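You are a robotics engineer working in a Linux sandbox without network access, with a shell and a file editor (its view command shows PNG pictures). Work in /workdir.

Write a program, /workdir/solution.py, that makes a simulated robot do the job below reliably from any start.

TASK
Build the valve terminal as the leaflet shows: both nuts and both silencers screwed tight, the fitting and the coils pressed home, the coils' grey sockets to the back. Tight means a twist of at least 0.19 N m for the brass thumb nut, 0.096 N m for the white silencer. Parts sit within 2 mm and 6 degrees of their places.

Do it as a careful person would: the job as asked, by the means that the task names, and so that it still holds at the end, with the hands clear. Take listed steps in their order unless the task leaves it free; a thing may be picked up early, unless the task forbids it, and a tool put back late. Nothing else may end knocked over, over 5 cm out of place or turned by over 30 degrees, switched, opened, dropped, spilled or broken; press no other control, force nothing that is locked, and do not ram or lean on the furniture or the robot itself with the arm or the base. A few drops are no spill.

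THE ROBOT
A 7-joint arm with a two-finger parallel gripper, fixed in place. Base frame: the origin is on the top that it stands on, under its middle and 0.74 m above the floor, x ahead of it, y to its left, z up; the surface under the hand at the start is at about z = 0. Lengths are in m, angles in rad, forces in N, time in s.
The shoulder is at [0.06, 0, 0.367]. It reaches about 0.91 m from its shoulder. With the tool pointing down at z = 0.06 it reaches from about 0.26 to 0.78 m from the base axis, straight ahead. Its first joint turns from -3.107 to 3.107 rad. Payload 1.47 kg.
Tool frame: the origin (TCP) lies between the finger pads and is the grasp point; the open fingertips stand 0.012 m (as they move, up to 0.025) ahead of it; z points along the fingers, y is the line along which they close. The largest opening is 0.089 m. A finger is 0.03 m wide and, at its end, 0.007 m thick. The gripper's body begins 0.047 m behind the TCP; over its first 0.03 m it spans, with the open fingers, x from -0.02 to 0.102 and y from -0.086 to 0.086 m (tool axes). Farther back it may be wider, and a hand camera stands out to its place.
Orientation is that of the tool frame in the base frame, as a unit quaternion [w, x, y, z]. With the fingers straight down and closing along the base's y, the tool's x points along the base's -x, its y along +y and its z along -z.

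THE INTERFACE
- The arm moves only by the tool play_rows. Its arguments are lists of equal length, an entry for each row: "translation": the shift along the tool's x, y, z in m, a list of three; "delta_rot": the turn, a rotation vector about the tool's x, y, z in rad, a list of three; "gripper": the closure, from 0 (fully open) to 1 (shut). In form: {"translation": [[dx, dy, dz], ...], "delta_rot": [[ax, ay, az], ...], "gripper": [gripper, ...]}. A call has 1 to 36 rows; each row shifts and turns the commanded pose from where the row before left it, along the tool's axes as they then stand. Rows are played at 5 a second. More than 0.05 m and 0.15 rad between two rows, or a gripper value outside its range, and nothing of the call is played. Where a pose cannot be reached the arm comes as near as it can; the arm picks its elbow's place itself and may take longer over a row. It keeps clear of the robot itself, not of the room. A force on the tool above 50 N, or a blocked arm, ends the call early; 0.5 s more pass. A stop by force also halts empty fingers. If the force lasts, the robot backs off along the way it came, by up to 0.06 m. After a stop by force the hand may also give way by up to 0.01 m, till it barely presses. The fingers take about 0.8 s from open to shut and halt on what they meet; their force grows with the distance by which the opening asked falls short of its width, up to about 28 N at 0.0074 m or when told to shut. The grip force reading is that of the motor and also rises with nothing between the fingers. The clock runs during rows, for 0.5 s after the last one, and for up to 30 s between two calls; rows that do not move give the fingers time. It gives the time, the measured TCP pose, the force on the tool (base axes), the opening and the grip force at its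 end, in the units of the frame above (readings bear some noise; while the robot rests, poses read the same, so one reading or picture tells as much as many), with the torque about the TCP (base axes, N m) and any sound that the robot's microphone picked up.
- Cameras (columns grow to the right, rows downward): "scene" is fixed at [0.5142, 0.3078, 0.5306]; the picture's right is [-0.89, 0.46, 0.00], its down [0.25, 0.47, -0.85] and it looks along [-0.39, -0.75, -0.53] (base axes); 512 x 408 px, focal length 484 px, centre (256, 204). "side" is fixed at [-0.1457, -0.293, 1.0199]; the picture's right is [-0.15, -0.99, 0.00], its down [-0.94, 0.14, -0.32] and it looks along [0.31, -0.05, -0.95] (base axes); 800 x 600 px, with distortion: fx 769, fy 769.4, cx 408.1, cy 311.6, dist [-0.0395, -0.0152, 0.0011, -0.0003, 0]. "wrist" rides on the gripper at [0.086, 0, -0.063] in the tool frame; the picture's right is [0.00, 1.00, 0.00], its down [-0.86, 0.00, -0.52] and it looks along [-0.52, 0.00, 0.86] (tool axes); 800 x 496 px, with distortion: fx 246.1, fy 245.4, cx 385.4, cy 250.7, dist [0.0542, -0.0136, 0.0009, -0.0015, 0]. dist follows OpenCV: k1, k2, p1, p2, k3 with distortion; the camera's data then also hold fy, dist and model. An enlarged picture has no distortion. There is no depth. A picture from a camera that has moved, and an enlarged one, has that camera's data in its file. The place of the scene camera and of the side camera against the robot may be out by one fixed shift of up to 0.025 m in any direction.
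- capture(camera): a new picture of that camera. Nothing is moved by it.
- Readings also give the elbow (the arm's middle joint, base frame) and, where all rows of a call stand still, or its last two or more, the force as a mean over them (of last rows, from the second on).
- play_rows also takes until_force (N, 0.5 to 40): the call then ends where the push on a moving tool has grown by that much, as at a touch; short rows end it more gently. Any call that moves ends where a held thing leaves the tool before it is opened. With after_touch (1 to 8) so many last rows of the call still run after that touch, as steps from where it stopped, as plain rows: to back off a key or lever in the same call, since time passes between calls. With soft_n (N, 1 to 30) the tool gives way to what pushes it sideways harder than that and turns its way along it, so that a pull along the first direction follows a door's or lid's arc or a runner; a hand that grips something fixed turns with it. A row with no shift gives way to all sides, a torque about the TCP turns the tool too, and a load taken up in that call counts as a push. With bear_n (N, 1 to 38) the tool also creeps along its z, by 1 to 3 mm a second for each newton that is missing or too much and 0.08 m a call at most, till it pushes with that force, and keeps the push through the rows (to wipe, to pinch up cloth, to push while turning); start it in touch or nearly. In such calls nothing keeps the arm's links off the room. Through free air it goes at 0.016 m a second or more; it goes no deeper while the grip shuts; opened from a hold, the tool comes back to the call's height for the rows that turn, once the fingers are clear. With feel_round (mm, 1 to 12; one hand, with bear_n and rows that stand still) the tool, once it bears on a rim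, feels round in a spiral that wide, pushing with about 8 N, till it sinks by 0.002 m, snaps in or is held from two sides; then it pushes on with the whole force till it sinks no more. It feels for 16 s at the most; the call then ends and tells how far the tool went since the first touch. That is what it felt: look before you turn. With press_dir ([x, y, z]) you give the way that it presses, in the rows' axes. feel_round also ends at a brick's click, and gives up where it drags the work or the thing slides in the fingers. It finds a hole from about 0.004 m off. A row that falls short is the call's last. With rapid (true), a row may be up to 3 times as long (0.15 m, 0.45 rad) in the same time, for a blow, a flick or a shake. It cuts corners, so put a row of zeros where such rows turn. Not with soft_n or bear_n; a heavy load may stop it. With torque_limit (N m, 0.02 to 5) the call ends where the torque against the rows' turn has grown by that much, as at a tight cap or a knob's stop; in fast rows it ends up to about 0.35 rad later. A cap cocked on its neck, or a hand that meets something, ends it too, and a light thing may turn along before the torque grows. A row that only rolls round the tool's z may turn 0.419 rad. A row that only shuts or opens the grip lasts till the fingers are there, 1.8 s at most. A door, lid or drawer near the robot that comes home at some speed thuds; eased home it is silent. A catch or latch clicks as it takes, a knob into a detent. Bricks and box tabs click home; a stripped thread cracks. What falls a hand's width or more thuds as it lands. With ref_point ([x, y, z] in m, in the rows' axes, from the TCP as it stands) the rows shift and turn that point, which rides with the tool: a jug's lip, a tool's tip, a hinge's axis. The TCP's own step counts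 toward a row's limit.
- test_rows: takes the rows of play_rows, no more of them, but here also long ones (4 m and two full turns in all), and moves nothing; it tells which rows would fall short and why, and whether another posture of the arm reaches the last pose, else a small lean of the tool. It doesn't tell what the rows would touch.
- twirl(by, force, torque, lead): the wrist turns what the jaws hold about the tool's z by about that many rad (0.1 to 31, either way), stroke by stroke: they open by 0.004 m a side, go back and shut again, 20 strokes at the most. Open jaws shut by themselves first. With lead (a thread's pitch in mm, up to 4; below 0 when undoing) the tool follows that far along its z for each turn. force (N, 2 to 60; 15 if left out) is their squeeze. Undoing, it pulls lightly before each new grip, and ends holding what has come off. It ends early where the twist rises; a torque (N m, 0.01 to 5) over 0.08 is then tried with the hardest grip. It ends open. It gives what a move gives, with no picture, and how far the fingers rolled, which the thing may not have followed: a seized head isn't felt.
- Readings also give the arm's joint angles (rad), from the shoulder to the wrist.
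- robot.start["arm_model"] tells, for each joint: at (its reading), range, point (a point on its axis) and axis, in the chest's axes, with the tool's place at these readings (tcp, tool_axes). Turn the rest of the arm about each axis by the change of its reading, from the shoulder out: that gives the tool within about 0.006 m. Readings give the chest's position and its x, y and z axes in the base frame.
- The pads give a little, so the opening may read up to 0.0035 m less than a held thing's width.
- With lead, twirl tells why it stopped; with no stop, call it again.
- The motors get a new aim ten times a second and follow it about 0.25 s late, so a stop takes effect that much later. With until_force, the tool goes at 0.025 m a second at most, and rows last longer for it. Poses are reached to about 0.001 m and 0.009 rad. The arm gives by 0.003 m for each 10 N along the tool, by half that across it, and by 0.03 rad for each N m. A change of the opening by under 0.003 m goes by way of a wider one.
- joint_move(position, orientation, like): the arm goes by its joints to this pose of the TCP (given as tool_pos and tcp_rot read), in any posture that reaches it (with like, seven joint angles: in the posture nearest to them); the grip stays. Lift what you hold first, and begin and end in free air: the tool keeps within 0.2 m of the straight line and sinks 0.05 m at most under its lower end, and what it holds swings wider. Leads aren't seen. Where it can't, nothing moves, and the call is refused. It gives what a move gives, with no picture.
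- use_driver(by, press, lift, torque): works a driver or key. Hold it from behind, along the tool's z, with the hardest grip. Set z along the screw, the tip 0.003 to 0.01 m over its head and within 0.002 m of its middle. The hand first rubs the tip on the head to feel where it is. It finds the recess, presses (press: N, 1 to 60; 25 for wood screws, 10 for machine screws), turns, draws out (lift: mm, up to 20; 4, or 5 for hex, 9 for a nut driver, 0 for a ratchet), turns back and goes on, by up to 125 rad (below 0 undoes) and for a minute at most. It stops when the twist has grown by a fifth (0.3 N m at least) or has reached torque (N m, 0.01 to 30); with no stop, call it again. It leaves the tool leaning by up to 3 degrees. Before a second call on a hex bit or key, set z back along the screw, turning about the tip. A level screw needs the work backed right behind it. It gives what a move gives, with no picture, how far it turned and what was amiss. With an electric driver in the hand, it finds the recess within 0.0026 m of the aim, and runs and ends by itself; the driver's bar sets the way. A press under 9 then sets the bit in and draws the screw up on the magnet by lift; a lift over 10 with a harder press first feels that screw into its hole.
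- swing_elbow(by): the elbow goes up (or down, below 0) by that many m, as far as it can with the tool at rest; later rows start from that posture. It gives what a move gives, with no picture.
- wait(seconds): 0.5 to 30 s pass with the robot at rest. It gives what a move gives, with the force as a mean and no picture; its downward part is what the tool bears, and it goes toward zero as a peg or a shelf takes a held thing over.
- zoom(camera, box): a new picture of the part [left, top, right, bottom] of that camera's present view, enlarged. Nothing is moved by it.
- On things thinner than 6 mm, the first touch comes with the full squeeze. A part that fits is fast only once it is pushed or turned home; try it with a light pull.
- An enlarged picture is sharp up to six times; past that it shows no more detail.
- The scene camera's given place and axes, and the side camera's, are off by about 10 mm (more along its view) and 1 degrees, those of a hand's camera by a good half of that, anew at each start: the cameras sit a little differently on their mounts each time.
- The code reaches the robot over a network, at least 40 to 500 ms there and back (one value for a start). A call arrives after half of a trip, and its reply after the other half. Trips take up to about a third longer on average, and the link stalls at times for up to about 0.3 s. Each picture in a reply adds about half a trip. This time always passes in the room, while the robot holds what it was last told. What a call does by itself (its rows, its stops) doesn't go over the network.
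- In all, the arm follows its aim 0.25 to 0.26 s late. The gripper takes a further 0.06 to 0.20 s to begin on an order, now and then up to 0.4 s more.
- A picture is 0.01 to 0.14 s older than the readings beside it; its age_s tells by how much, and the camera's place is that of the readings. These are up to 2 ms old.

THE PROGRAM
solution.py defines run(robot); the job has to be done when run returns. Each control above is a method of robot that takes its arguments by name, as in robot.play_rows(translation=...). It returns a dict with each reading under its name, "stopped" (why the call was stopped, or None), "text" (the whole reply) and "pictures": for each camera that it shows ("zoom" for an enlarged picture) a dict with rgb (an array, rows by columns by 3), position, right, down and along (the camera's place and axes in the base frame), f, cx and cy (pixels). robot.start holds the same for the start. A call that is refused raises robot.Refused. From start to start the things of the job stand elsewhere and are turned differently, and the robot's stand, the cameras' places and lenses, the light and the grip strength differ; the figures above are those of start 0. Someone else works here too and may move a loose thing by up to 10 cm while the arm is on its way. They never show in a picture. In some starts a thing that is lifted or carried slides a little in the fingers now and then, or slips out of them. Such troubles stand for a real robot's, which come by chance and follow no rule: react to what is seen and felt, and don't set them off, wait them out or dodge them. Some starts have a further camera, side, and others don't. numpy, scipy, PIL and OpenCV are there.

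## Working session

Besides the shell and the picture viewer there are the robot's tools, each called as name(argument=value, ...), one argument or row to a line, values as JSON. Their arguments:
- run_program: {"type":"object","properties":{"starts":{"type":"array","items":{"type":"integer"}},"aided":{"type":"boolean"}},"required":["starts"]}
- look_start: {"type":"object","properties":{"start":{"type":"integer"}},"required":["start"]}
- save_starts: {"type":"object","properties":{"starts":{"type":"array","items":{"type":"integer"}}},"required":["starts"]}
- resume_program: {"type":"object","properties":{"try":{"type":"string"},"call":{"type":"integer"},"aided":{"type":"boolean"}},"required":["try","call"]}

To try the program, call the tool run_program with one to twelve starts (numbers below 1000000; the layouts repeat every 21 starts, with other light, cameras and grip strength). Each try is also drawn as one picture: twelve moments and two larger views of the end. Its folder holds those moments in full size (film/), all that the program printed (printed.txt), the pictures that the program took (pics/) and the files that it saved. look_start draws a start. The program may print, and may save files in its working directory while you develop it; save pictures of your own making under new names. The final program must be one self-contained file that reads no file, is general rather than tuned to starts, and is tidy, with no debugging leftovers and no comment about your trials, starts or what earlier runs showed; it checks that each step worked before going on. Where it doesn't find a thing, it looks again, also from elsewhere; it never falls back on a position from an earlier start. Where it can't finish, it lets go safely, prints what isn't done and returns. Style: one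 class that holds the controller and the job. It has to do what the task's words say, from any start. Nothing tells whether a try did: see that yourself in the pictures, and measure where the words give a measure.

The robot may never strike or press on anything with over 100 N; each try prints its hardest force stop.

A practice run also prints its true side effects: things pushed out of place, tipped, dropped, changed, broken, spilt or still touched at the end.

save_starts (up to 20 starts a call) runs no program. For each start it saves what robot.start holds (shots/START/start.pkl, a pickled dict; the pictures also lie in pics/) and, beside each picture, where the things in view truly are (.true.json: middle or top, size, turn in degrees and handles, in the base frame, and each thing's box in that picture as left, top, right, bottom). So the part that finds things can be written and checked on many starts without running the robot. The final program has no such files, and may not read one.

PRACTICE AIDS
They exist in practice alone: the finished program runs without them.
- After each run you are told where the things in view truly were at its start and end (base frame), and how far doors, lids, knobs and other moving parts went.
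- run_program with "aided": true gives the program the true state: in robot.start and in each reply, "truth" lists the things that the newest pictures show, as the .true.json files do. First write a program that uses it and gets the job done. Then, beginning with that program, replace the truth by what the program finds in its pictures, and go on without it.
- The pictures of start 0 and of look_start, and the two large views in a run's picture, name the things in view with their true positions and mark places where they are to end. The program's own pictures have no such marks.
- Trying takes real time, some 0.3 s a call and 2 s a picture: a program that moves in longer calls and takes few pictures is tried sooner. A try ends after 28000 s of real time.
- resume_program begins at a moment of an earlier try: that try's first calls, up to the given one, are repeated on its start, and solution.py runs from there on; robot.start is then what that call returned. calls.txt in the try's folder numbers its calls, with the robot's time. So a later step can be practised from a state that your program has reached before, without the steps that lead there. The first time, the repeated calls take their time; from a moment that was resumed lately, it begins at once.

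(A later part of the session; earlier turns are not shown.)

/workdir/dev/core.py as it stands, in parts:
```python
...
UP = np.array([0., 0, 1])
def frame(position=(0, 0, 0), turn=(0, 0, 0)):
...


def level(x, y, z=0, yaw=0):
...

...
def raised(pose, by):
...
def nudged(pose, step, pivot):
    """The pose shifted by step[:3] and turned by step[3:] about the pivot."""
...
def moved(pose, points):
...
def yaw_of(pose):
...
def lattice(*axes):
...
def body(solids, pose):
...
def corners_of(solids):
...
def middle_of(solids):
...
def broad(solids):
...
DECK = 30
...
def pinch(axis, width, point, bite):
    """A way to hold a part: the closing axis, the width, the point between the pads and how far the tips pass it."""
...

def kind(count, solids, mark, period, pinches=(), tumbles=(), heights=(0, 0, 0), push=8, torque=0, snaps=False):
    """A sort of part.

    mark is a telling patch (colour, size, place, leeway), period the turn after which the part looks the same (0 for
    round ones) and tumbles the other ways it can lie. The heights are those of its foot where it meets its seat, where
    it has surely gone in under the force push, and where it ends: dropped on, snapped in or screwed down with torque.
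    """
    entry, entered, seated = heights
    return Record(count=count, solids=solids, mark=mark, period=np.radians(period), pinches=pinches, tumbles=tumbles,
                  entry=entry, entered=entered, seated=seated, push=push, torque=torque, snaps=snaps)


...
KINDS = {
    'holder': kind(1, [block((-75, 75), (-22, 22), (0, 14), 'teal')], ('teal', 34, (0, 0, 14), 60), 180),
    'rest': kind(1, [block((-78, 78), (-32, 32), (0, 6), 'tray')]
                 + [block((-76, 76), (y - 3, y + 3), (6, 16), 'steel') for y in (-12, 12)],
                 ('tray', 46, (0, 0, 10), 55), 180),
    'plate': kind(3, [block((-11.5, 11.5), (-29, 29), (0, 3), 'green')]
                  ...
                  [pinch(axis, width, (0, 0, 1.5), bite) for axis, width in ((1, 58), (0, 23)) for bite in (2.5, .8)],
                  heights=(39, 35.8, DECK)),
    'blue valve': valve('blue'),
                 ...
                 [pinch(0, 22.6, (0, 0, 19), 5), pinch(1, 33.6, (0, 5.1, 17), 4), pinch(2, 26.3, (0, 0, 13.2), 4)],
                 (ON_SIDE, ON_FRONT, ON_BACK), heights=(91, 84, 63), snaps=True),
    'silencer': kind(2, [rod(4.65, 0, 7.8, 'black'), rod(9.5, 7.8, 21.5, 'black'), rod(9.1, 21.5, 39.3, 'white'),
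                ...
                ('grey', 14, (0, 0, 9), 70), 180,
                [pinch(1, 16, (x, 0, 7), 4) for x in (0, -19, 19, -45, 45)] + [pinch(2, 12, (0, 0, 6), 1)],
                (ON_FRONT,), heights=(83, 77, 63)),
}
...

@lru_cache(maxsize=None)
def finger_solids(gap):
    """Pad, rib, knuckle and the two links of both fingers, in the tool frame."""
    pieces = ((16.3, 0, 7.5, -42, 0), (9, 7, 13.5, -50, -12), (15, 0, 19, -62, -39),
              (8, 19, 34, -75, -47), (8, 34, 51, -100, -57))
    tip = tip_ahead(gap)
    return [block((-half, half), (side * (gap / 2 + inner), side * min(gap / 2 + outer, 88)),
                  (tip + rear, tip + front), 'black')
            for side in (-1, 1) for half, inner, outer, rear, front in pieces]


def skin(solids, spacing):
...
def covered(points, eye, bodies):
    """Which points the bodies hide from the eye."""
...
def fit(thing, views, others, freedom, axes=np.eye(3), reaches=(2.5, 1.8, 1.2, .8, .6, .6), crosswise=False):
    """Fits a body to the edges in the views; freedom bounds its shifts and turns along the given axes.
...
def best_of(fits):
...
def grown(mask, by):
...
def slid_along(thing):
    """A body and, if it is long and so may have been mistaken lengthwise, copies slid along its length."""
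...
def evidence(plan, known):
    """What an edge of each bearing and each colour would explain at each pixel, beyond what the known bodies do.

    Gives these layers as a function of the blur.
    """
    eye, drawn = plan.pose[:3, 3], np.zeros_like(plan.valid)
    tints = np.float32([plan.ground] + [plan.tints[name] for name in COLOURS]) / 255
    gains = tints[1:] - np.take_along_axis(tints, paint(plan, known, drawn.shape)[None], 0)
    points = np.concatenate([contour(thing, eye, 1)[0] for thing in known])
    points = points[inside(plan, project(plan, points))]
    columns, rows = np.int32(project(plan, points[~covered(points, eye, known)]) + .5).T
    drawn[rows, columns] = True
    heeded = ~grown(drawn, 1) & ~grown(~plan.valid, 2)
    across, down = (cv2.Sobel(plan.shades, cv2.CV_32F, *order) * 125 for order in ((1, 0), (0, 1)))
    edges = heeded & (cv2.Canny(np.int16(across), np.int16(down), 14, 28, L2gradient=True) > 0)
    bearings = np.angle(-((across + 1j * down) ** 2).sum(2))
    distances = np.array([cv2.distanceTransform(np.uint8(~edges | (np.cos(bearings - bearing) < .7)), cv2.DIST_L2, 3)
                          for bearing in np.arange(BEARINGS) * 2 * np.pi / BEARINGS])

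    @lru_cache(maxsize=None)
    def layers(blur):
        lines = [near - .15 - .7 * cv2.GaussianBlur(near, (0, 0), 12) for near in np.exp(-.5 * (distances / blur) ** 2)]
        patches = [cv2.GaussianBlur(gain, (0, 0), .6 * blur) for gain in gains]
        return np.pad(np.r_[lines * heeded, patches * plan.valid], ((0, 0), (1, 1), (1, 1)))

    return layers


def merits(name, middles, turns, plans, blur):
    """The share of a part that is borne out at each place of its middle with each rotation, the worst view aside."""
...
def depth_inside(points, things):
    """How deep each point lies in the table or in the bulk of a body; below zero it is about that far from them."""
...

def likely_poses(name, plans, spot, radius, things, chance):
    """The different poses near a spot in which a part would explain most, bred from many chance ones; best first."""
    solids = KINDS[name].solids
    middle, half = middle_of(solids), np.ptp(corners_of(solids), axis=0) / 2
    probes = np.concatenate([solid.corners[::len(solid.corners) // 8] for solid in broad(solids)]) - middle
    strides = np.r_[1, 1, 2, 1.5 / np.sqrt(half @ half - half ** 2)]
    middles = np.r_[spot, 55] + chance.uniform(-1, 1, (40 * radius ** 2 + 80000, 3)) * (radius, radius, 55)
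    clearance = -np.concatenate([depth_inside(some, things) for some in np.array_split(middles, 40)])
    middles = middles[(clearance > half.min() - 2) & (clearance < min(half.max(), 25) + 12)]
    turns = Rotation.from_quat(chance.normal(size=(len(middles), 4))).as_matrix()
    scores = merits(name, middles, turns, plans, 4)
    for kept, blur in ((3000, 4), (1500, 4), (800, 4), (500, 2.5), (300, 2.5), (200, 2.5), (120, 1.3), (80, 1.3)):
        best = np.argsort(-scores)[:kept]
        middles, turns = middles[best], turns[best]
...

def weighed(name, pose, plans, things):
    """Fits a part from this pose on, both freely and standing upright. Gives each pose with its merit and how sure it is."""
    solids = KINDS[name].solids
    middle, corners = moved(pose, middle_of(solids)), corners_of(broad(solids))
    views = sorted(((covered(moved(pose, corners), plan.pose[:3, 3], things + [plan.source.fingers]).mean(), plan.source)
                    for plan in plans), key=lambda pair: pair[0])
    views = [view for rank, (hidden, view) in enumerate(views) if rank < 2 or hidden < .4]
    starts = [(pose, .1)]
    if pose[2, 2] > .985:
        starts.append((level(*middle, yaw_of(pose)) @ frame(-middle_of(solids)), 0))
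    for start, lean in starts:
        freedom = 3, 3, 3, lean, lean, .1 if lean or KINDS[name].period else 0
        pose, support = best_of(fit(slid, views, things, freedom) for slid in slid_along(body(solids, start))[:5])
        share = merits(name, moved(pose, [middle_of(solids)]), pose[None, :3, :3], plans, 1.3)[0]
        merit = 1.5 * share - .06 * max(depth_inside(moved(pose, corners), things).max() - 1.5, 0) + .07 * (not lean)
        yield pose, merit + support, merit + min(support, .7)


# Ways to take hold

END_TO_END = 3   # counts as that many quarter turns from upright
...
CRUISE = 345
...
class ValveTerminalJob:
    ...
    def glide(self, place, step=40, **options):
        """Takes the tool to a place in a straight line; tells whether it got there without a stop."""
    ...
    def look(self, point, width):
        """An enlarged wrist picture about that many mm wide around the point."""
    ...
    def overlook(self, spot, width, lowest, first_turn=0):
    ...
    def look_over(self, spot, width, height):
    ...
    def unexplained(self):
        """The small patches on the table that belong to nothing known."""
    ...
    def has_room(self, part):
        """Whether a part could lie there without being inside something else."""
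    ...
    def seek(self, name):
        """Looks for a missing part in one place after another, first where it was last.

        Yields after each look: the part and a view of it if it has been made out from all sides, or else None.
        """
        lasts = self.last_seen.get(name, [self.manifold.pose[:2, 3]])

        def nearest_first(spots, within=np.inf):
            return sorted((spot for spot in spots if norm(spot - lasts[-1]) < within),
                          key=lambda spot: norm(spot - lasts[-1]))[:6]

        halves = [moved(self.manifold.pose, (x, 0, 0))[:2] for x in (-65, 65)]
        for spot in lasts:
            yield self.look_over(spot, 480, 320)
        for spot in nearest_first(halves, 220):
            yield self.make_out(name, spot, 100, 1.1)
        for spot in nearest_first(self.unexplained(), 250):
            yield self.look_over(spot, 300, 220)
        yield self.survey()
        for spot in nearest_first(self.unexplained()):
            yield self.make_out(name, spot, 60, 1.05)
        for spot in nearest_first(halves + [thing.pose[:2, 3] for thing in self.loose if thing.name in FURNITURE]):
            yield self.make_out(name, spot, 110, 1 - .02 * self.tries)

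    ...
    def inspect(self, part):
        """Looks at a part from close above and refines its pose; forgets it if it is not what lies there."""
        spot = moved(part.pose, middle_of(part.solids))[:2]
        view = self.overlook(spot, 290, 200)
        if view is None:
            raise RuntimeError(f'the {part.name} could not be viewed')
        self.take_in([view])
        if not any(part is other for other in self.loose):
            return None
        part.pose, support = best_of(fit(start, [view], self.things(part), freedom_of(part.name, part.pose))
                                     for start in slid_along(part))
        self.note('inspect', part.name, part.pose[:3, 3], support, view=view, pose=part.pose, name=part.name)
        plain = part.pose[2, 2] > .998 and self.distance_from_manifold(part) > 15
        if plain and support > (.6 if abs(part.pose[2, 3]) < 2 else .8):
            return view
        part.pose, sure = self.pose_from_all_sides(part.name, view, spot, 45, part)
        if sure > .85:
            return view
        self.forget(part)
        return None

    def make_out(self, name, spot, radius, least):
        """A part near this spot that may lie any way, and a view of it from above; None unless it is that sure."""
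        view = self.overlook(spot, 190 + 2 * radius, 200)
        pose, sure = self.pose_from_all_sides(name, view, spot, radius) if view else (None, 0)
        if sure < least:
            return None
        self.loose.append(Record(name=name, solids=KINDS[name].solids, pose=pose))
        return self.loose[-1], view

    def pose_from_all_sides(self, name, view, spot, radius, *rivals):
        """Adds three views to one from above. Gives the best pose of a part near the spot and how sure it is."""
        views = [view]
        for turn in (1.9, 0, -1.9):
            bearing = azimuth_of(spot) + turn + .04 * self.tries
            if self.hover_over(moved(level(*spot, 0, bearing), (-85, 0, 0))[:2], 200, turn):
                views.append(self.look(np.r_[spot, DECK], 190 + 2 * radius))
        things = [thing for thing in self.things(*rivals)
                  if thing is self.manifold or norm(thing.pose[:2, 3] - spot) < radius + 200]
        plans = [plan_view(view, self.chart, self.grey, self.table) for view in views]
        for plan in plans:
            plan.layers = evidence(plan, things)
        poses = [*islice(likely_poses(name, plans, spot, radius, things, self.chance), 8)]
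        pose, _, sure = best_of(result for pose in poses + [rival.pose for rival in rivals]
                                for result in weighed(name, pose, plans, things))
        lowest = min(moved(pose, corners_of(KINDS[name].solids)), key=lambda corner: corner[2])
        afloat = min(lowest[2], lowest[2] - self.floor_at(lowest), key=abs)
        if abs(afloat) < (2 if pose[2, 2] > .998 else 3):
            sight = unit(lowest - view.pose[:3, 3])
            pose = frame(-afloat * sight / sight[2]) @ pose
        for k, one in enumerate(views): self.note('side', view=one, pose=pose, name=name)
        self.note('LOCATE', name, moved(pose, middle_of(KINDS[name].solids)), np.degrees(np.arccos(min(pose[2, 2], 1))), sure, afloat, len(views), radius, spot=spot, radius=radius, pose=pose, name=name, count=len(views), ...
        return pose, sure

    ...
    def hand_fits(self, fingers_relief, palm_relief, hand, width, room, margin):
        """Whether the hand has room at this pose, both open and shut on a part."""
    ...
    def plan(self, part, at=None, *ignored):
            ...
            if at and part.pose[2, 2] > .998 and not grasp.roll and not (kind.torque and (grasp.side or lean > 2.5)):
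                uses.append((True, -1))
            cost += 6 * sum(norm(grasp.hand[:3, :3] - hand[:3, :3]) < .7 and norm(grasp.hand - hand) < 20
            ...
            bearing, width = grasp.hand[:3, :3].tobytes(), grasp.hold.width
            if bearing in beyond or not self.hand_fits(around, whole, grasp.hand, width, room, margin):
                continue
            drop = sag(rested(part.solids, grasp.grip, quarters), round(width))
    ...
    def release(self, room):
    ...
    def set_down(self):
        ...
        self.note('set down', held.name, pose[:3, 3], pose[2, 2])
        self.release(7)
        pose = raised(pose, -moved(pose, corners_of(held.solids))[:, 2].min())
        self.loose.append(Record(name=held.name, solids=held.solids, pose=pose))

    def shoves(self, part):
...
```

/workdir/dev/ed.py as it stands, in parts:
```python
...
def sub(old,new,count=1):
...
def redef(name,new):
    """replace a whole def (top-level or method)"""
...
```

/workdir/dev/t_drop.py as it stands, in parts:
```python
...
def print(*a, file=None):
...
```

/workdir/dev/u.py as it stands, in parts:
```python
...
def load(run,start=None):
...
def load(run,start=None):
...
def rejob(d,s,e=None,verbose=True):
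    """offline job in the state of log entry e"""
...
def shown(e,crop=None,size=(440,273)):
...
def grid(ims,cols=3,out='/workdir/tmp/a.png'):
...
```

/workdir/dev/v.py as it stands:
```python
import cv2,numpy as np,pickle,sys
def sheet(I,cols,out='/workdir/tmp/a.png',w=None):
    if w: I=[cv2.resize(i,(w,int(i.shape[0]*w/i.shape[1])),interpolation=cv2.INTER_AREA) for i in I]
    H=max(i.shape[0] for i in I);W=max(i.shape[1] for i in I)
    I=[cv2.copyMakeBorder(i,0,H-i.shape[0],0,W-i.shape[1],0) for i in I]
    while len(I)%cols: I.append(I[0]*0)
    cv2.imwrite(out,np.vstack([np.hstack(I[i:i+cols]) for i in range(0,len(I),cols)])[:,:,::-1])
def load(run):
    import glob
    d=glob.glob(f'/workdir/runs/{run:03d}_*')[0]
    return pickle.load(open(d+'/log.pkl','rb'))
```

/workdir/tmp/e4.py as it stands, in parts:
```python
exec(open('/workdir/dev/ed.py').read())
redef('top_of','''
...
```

View /workdir/tmp/a.png

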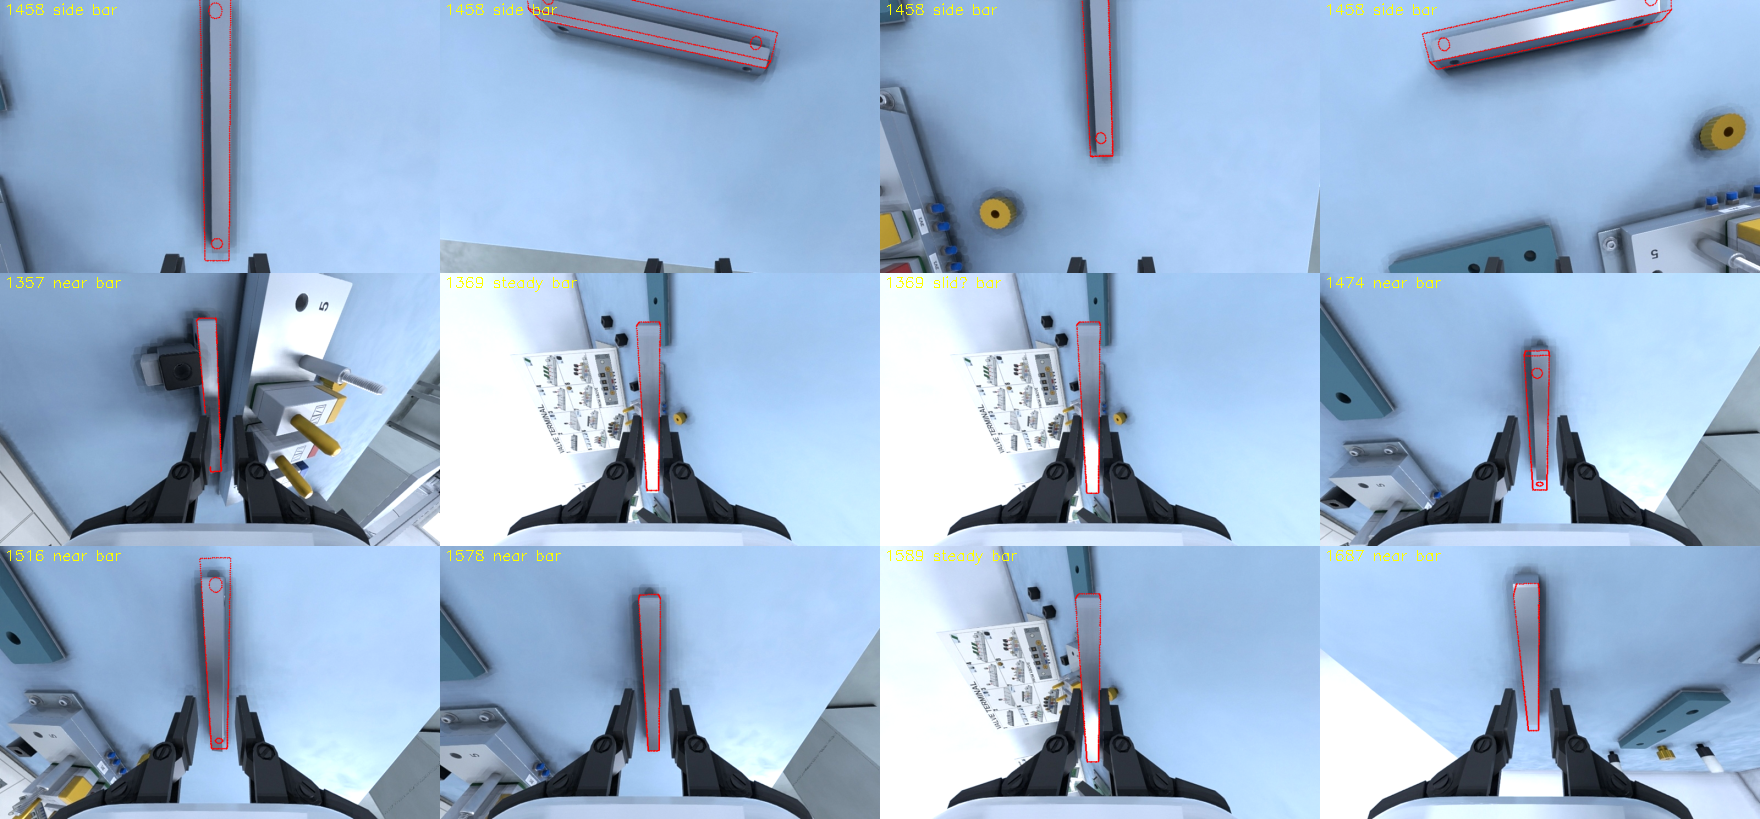

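```bash
cd /workdir; grep -h TRUTH runs/027_start7/trace.txt runs/026_start13/trace.txt | cut -c1-250; python3 - <<'E'
exec(open('/workdir/dev/ed.py').read())
sub("""    eye, drawn = plan.pose[:3, 3], np.zeros_like(plan.valid)
""","""    eye, valid, drawn = plan.pose[:3, 3], plan.valid, np.zeros_like(plan.valid)
""")
sub("~grown(~plan.valid, 2)","~grown(~valid, 2)")
sub("""    @lru_cache(maxsize=None)
    def layers(blur):""","""    @lru_cache(maxsize=1)
    def layers(blur):""")
sub("patches * plan.valid]","patches * valid]")
sub('''def likely_poses(''','''@lru_cache(maxsize=None)
def bulk_points(name):
    """Points all through the bulk of a part."""
    solids = broad(KINDS[name].solids)
    corners = corners_of(solids)
    points = lattice(*(np.linspace(low, high, 2 + int((high - low) / 4))
                       for low, high in zip(corners.min(0), corners.max(0))))
    return np.r_[corners, points[depth_inside(points + 9 * UP, [body(solids, level(0, 0, 9))]) > -.1]]


def likely_poses(''')
sub("""    probes = np.concatenate([solid.corners[::len(solid.corners) // 8] for solid in broad(solids)]) - middle
""","""    probes = chance.permutation(bulk_points(name))[:40] - middle
""")
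redef('weighed','''
def weighed(name, pose, plans, things):
    """Fits a part from this pose on, freely and standing upright. Yields each pose, its merit and how sure it is."""
    kind, centre = KINDS[name], middle_of(KINDS[name].solids)
    if kind.reversible and pose[2, 2] < 0:
        pose = pose @ nudged(np.eye(4), np.array([0, 0, 0, 0, np.pi, 0]), centre)
    hidden = [covered(moved(pose, bulk_points(name)), plan.pose[:3, 3], things + [plan.source.fingers]).mean()
              for plan in plans]
    views = [plan.source for plan, part in zip(plans, hidden) if part <= max(.4, *sorted(hidden)[:2])]
    starts = [(pose, .1)]
    if pose[2, 2] > .985:
        starts.append((level(*moved(pose, centre), yaw_of(pose)) @ frame(-centre), 0))
    for start, lean in starts:
        freedom = 3, 3, 3, lean, lean, .1 if lean or kind.period else 0
        pose, support = best_of(fit(slid, views, things, freedom) for slid in slid_along(body(kind.solids, start))[:5])
        share = merits(name, moved(pose, [centre]), pose[None, :3, :3], plans, 1.3)[0]
        sunk = depth_inside(moved(pose, bulk_points(name)), things).max()
        merit = 1.5 * share - .06 * max(sunk - 1.5, 0) - .02 * np.clip(-sunk - 3, 0, 10) + .07 * (not lean)
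        yield pose, merit + support, merit + min(support, .7)
''')
sub("""def kind(count, solids, mark, period, pinches=(), tumbles=(), heights=(0, 0, 0), push=8, torque=0, snaps=False):""",
"""def kind(count, solids, mark, period, pinches=(), tumbles=(), heights=(0, 0, 0), push=8, torque=0, snaps=False,
         reversible=False):""")
sub("""                  entry=entry, entered=entered, seated=seated, push=push, torque=torque, snaps=snaps)""",
"""                  entry=entry, entered=entered, seated=seated, push=push, torque=torque, snaps=snaps,
                  reversible=reversible, length=np.ptp(corners_of(solids), axis=0).max())""")
sub("heights=(39, 35.8, DECK))","heights=(39, 35.8, DECK), reversible=True)")
sub("heights=(91, 84, 63), snaps=True)","heights=(91, 84, 63), snaps=True, reversible=True)")
sub("heights=(83, 77, 63))","heights=(83, 77, 63), reversible=True)")
sub("view = self.overlook(spot, 290, 200)","view = self.overlook(spot, 260 + .8 * KINDS[part.name].length, 200)")
sub("view = self.overlook(spot, 190 + 2 * radius, 200)","view = self.overlook(spot, 170 + 2 * radius + KINDS[name].length, 200)")
sub("self.look(np.r_[spot, DECK], 190 + 2 * radius))","self.look(np.r_[spot, DECK], 170 + 2 * radius + KINDS[name].length))")
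sub("""        for spot in nearest_first(self.unexplained()):
            yield self.make_out(name, spot, 60, 1.05)
""","""        for x in (-400, 400):
            yield self.look_over(moved(self.manifold.pose, (x, 340, 0))[:2], 560, CRUISE)
        for spot in nearest_first(self.unexplained()):
            yield self.make_out(name, spot, 60, 1)
""")
sub("110, 1 - .02 * self.tries)","110, .8 - .015 * self.tries)")
sub("""        if sure < least:
            return None
        self.loose.append(Record(name=name, solids=KINDS[name].solids, pose=pose))
        return self.loose[-1], view
""","""        part = Record(name=name, solids=KINDS[name].solids, pose=pose)
        if sure < least or not self.has_room(part):
            return None
        self.loose.append(part)
        return part, view
""")
sub("""        if sure > .85:
            return view
""","""        if sure > .85 - .015 * self.tries:
            return view
""")
sub("""            if bearing in beyond or not self.hand_fits(around, whole, grasp.hand, width, room, margin):
""","""            lowest = raised(grasp.hand, 1.5 * (grasp.hold.bite < .9))
            if bearing in beyond or not self.hand_fits(around, whole, lowest, width, room, margin):
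""")
sub("""        self.release(7)
        pose =""","""        self.release(7)
        if abs(self.aim[2, 1]) > .5:
            self.glide(self.aim[:3, 3] - 30 * self.aim[:3, 2] * (1, 1, 0), step=2, until_force=5)
        pose =""")
sub("[pinch(1, 16, (x, 0, 7), 4) for x in (0, -19, 19, -45, 45)] + [pinch(2, 12, (0, 0, 6), 1)],","[pinch(1, 16, (x, 0, 7), 4) for x in (0, -19, 19, -45, 45)]\n                + [pinch(2, 12, (x, 0, 6), 1) for x in (0, -35, 35, -65, 65)],")
E
cat > tmp/r1.py <<'E'
exec(open('/workdir/dev/u.py').read())
import resource
def relocate(d,s,e,spread=1):
    L=d['log']; i=[k for k,x in enumerate(L) if x is e][0]; V=[x['view'] for x in L[i-e['count']:i]]; j=rejob(d,s,e,verbose=False); j.reading={}
    rv=[min(j.loose,key=lambda p:norm(p.pose-r)+1e3*(p.name!=e['name'])) for r in e['rivals']]
    it=iter(V[1:]); left=[len(V)-1]
    def ho(*a): left[0]-=1; return left[0]>=0
    j.hover_over=ho; j.look=lambda *a:next(it); t=time.time(); pose,sure=j.pose_from_all_sides(e['name'],V[0],e['spot'],e['radius'],*rv)
    print(s,round(e['clock']),e['name'],'old',e['tag'][2],round(e['tag'][3]),round(e['tag'][4],2),'new',j.N[-1][2],round(j.N[-1][3]),round(sure,2),round(time.time()-t),resource.getrusage(0).ru_maxrss//1000,flush=True)
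    return j,V,pose
def locs(run,s,*clocks):
    d=load(run,s); return [relocate(d,s,e) for e in d['log'] if e['tag'][0]=='LOCATE' and (not clocks or round(e['clock']) in clocks)]
if __name__=='__main__':
    R=locs(28,3,905,934,977,1866)+locs(28,19,1458,1498,1830); ims=[]
    for j,V,pose in R[:2]: ims+=[shown(dict(view=v,pose=pose,name='nut',clock=0,tag=['']),crop=330) for v in V]
    grid(ims,4)
E
python3 tmp/r1.py
```

```text
[1118] TRUTH True [(0, -45.0, [0.443, -0.059, 0.076])]
[1216] TRUTH True [(0, -45.0, [0.443, -0.059, 0.076]), (0, -46.0, [0.47, -0.086, 0.076])]
[1621] TRUTH True [(0, -45.0, [0.497, -0.113, 0.076]), (0, -45.0, [0.443, -0.059, 0.076]), (0, -46.0, [0.47, -0.086, 0.076])]
3 905 nut old [ 490.31 -164.57   75.19] 0 1.0 new [ 490.11 -163.76   76.39] 5 0.67 6 302
3 934 nut old [ 490.34 -164.98   75.72] 0 0.99 new [ 490.34 -164.98   75.71] 0 0.77 6 334
3 977 nut old [433.88 -99.05  85.87] 0 0.86 new [428.31 -81.9   45.42] 150 0.22 8 477
3 1866 nut old [433.7  -99.42  85.9 ] 0 0.91 new [434.25 -99.1   86.64] 0 0.66 7 504
19 1458 bar old [ 393.83 -376.87   20.59] 0 0.97 new [ 394.55 -377.1     7.67] 68 0.85 7 504
19 1498 bar old [ 396.04 -384.76    7.36] 7 1.02 new [ 391.79 -379.89    7.27] 8 1.12 7 504
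19 1830 bar old [ 388.14 -371.79    8.16] 89 1.28 new [ 391.5  -375.86    8.15] 89 1.28 7 504
```

View /workdir/tmp/a.png

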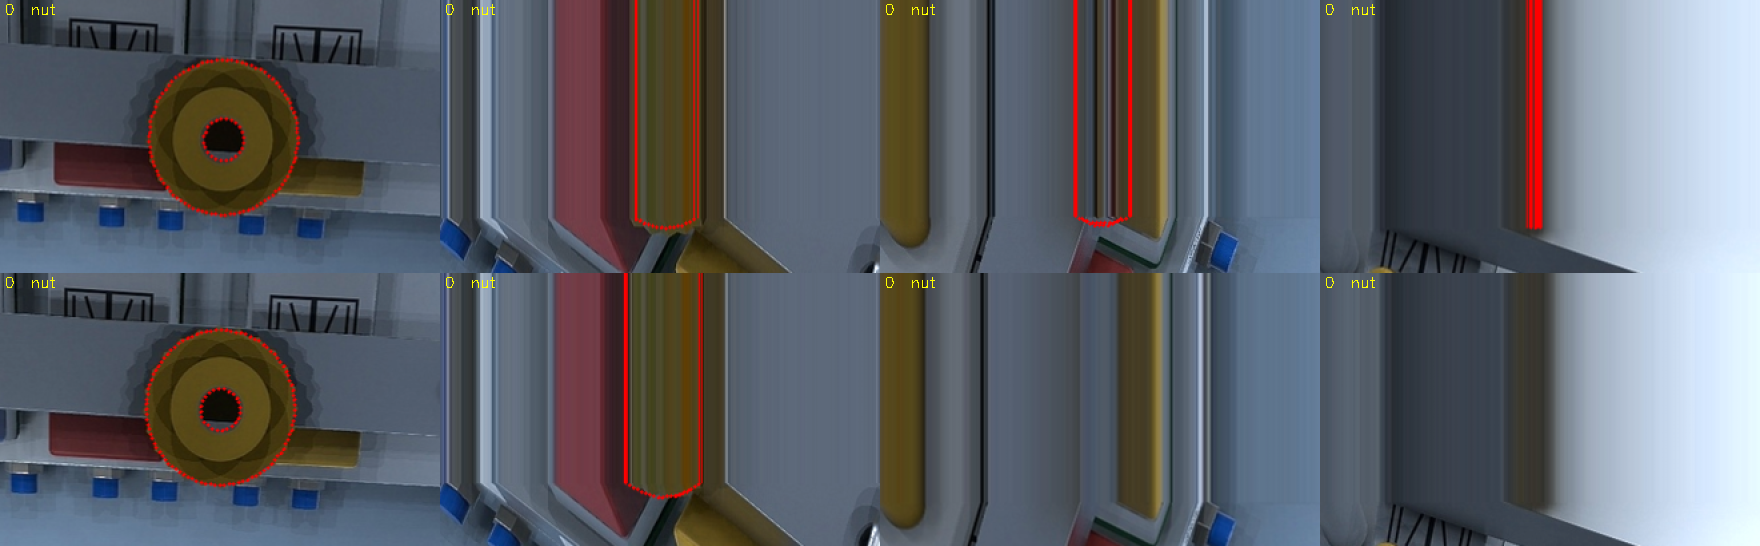

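```bash
cd /workdir && wc -l dev/src/*.py && cat mk.sh && cat dev/src/33_pose.py
```

```text
   308 dev/src/10_geo.py
   160 dev/src/20_see.py
   189 dev/src/30_find.py
   152 dev/src/33_pose.py
    67 dev/src/35_grip.py
   380 dev/src/40_job.py
   224 dev/src/50_world.py
   260 dev/src/60_work.py
   227 dev/src/70_build.py
  1967 total
#!/bin/bash
# usage: mk.sh tailfile
cd /workdir; cat dev/src/*.py > dev/core.py; cat dev/core.py dev/dbg.py dev/$1 > solution.py; python3 -m py_compile solution.py && wc -l dev/core.py


# Finding a part that may lie any way

BEARINGS, RIM_POINTS, FACE_POINTS = 8, 40, 24
SIGHTS = np.array([(np.cos(2.4 * turn) * np.cos(rise), np.sin(2.4 * turn) * np.cos(rise), np.sin(rise))
                   for turn, rise in enumerate(np.arcsin(np.linspace(-.994, .994, 160)))])


def evenly(weights, count):
    """That many indices, spread evenly by these weights."""
    sums = np.cumsum(weights)
    return np.searchsorted(sums, (np.arange(count) + .5) / count * sums[-1])


@lru_cache(maxsize=None)
def aspects(name):
    """How a part looks from each of SIGHTS: points on its rim, on its face and along the rim; colours; weights."""
    part = body(KINDS[name].solids, frame(-middle_of(KINDS[name].solids)))
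    shapes, colours, weights = [], [], []
    for sight in SIGHTS:
        eye = 250 * sight
        view = Record(pose=frame(eye, unit(np.cross(sight, UP)) * np.arccos(-sight[2])), focal=250, centre=100)
        points, tangents = contour(part, eye, 1)
        shown = ~covered(points, eye, [part]) & (np.abs(tangents @ sight) < .9)
        labels = paint(view, [part], (200, 200)).ravel()
        pixels = np.argsort(labels, kind='stable')[(labels == 0).sum():]
        rim, face = evenly(shown, RIM_POINTS), pixels[evenly(np.bincount(labels)[labels[pixels]] ** -.4, FACE_POINTS)]
        spots = moved(view.pose, np.c_[face % 200 - 100, face // 200 - 100, np.full(FACE_POINTS, 250)])
        shapes.append(np.r_[points[rim], spots, points[rim] + tangents[rim]].T)
        colours.append(BEARINGS + labels[face] - 1)
        weights.append([shown.sum() / RIM_POINTS] * RIM_POINTS + [.15 * len(pixels) / FACE_POINTS] * FACE_POINTS)
    return Record(shapes=np.float32(shapes), colours=np.array(colours), weights=np.float32(weights))


def evidence(plan, known):
    """What an edge of each bearing and each colour would explain at each pixel, beyond what the known bodies do.

    Gives these layers as a function of the blur.
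    """
    eye, valid, drawn = plan.pose[:3, 3], plan.valid, np.zeros_like(plan.valid)
    tints = np.float32([plan.ground] + [plan.tints[name] for name in COLOURS]) / 255
    gains = tints[1:] - np.take_along_axis(tints, paint(plan, known, drawn.shape)[None], 0)
    points = np.concatenate([contour(thing, eye, 1)[0] for thing in known])
    points = points[inside(plan, project(plan, points))]
    columns, rows = np.int32(project(plan, points[~covered(points, eye, known)]) + .5).T
    drawn[rows, columns] = True
    heeded = ~grown(drawn, 1) & ~grown(~valid, 2)
    across, down = (cv2.Sobel(plan.shades, cv2.CV_32F, *order) * 125 for order in ((1, 0), (0, 1)))
    edges = heeded & (cv2.Canny(np.int16(across), np.int16(down), 14, 28, L2gradient=True) > 0)
    bearings = np.angle(-((across + 1j * down) ** 2).sum(2))
    distances = np.array([cv2.distanceTransform(np.uint8(~edges | (np.cos(bearings - bearing) < .7)), cv2.DIST_L2, 3)
                          for bearing in np.arange(BEARINGS) * 2 * np.pi / BEARINGS])

    @lru_cache(maxsize=1)
    def layers(blur):
        lines = [near - .15 - .7 * cv2.GaussianBlur(near, (0, 0), 12) for near in np.exp(-.5 * (distances / blur) ** 2)]
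        patches = [cv2.GaussianBlur(gain, (0, 0), .6 * blur) for gain in gains]
        return np.pad(np.r_[lines * heeded, patches * valid], ((0, 0), (1, 1), (1, 1)))

    return layers


def merits(name, middles, turns, plans, blur):
    """The share of a part that is borne out at each place of its middle with each rotation, the worst view aside."""
    looks, count = aspects(name), RIM_POINTS + FACE_POINTS
    sums = np.zeros((len(plans), len(middles)))
    for (index, plan), first in product(enumerate(plans), range(0, len(middles), 500)):
        some, layers, axes = np.s_[first:first + 500], plan.layers(blur), plan.pose[:3, :3]
        offsets = middles[some] - plan.pose[:3, 3]
        aspect = (np.einsum('nij,ni->nj', turns[some], offsets) @ SIGHTS.T).argmin(1)
        points = np.float32(axes.T @ turns[some]) @ looks.shapes[aspect] + np.float32(offsets @ axes)[:, :, None]
        x, y = (points[:, k] * np.float32(plan.focal) / points[:, 2] + np.float32(plan.centre[k] + 1.5) for k in (0, 1))
        bearings = np.arctan2(y[:, count:] - y[:, :RIM_POINTS], x[:, count:] - x[:, :RIM_POINTS]) / np.pi + 1
        layer = np.c_[np.int32(bearings * BEARINGS + .5) % BEARINGS, looks.colours[aspect]]
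        rows, columns = (np.int32(np.clip(at[:, :count], 0, size - 1)) for at, size in zip((y, x), layers.shape[1:]))
        sums[index, some] = (layers[layer, rows, columns] * looks.weights[aspect]).sum(1)
    return np.sort(sums, 0)[int(len(plans) > 2):].mean(0) / looks.weights.sum(1).mean()


def depth_inside(points, things):
    """How deep each point lies in the table or in the bulk of a body; below zero it is about that far from them."""
    depths = -points[..., 2]
    for thing in things:
        local = moved(inv(thing.pose), points)
        for solid in broad(thing.solids):
            faces = np.r_[:len(solid.levels) - 2:3 if len(solid.levels) > 6 else 1, -2, -1]
            depths = np.maximum(depths, (solid.levels[faces] - local @ solid.normals[faces].T).min(-1))
    return depths


@lru_cache(maxsize=None)
def bulk_points(name):
    """Points all through the bulk of a part."""
    solids = broad(KINDS[name].solids)
    corners = corners_of(solids)
    points = lattice(*(np.linspace(low, high, 2 + int((high - low) / 4))
                       for low, high in zip(corners.min(0), corners.max(0))))
    return np.r_[corners, points[depth_inside(points + 9 * UP, [body(solids, level(0, 0, 9))]) > -.1]]


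def likely_poses(name, plans, spot, radius, things, chance):
    """The different poses near a spot in which a part would explain most, bred from many chance ones; best first."""
    solids = KINDS[name].solids
    middle, half = middle_of(solids), np.ptp(corners_of(solids), axis=0) / 2
    probes = chance.permutation(bulk_points(name))[:40] - middle
    strides = np.r_[1, 1, 2, 1.5 / np.sqrt(half @ half - half ** 2)]
    middles = np.r_[spot, 55] + chance.uniform(-1, 1, (40 * radius ** 2 + 80000, 3)) * (radius, radius, 55)
    clearance = -np.concatenate([depth_inside(some, things) for some in np.array_split(middles, 40)])
    middles = middles[(clearance > half.min() - 2) & (clearance < min(half.max(), 25) + 12)]
    turns = Rotation.from_quat(chance.normal(size=(len(middles), 4))).as_matrix()
    scores = merits(name, middles, turns, plans, 4)
    for kept, blur in ((3000, 4), (1500, 4), (800, 4), (500, 2.5), (300, 2.5), (200, 2.5), (120, 1.3), (80, 1.3)):
        best = np.argsort(-scores)[:kept]
        middles, turns = middles[best], turns[best]
        scores = merits(name, middles, turns, plans, blur)
        for _ in range(min(40, 25000 // kept)):
            steps = chance.normal(0, blur * chance.uniform(.2, 1.3, (kept, 1)) * (chance.random((kept, 6)) < .6))
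            steps *= strides
            trial = middles + steps[:, :3], turns @ Rotation.from_rotvec(steps[:, 3:]).as_matrix()
            tried = merits(name, *trial, plans, blur)
            better = tried > scores
            middles[better], turns[better], scores[better] = trial[0][better], trial[1][better], tried[better]
        sunk = depth_inside(middles[:, None] + probes @ turns.transpose(0, 2, 1), things).max(1)
        scores -= .05 * np.abs(scores) * np.clip(sunk - blur, 0, 15)
    clouds = []
    for index in np.argsort(-scores):
        pose = frame(middles[index], turn_of(turns[index])) @ frame(-middle)
        cloud = moved(pose, corners_of(solids))
        if all(other.query(cloud)[0].max() > 2.5 for other in clouds):
            clouds.append(cKDTree(cloud))
            yield pose


def weighed(name, pose, plans, things):
    """Fits a part from this pose on, freely and standing upright. Yields each pose, its merit and how sure it is."""
    kind, centre = KINDS[name], middle_of(KINDS[name].solids)
    if kind.reversible and pose[2, 2] < 0:
        pose = pose @ nudged(np.eye(4), np.array([0, 0, 0, 0, np.pi, 0]), centre)
    hidden = [covered(moved(pose, bulk_points(name)), plan.pose[:3, 3], things + [plan.source.fingers]).mean()
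              for plan in plans]
    views = [plan.source for plan, part in zip(plans, hidden) if part <= max(.4, *sorted(hidden)[:2])]
    starts = [(pose, .1)]
    if pose[2, 2] > .985:
        starts.append((level(*moved(pose, centre), yaw_of(pose)) @ frame(-centre), 0))
    for start, lean in starts:
        freedom = 3, 3, 3, lean, lean, .1 if lean or kind.period else 0
        pose, support = best_of(fit(slid, views, things, freedom) for slid in slid_along(body(kind.solids, start))[:5])
        share = merits(name, moved(pose, [centre]), pose[None, :3, :3], plans, 1.3)[0]
        sunk = depth_inside(moved(pose, bulk_points(name)), things).max()
        merit = 1.5 * share - .06 * max(sunk - 1.5, 0) - .02 * np.clip(-sunk - 3, 0, 10) + .07 * (not lean)
        yield pose, merit + support, merit + min(support, .7)
```

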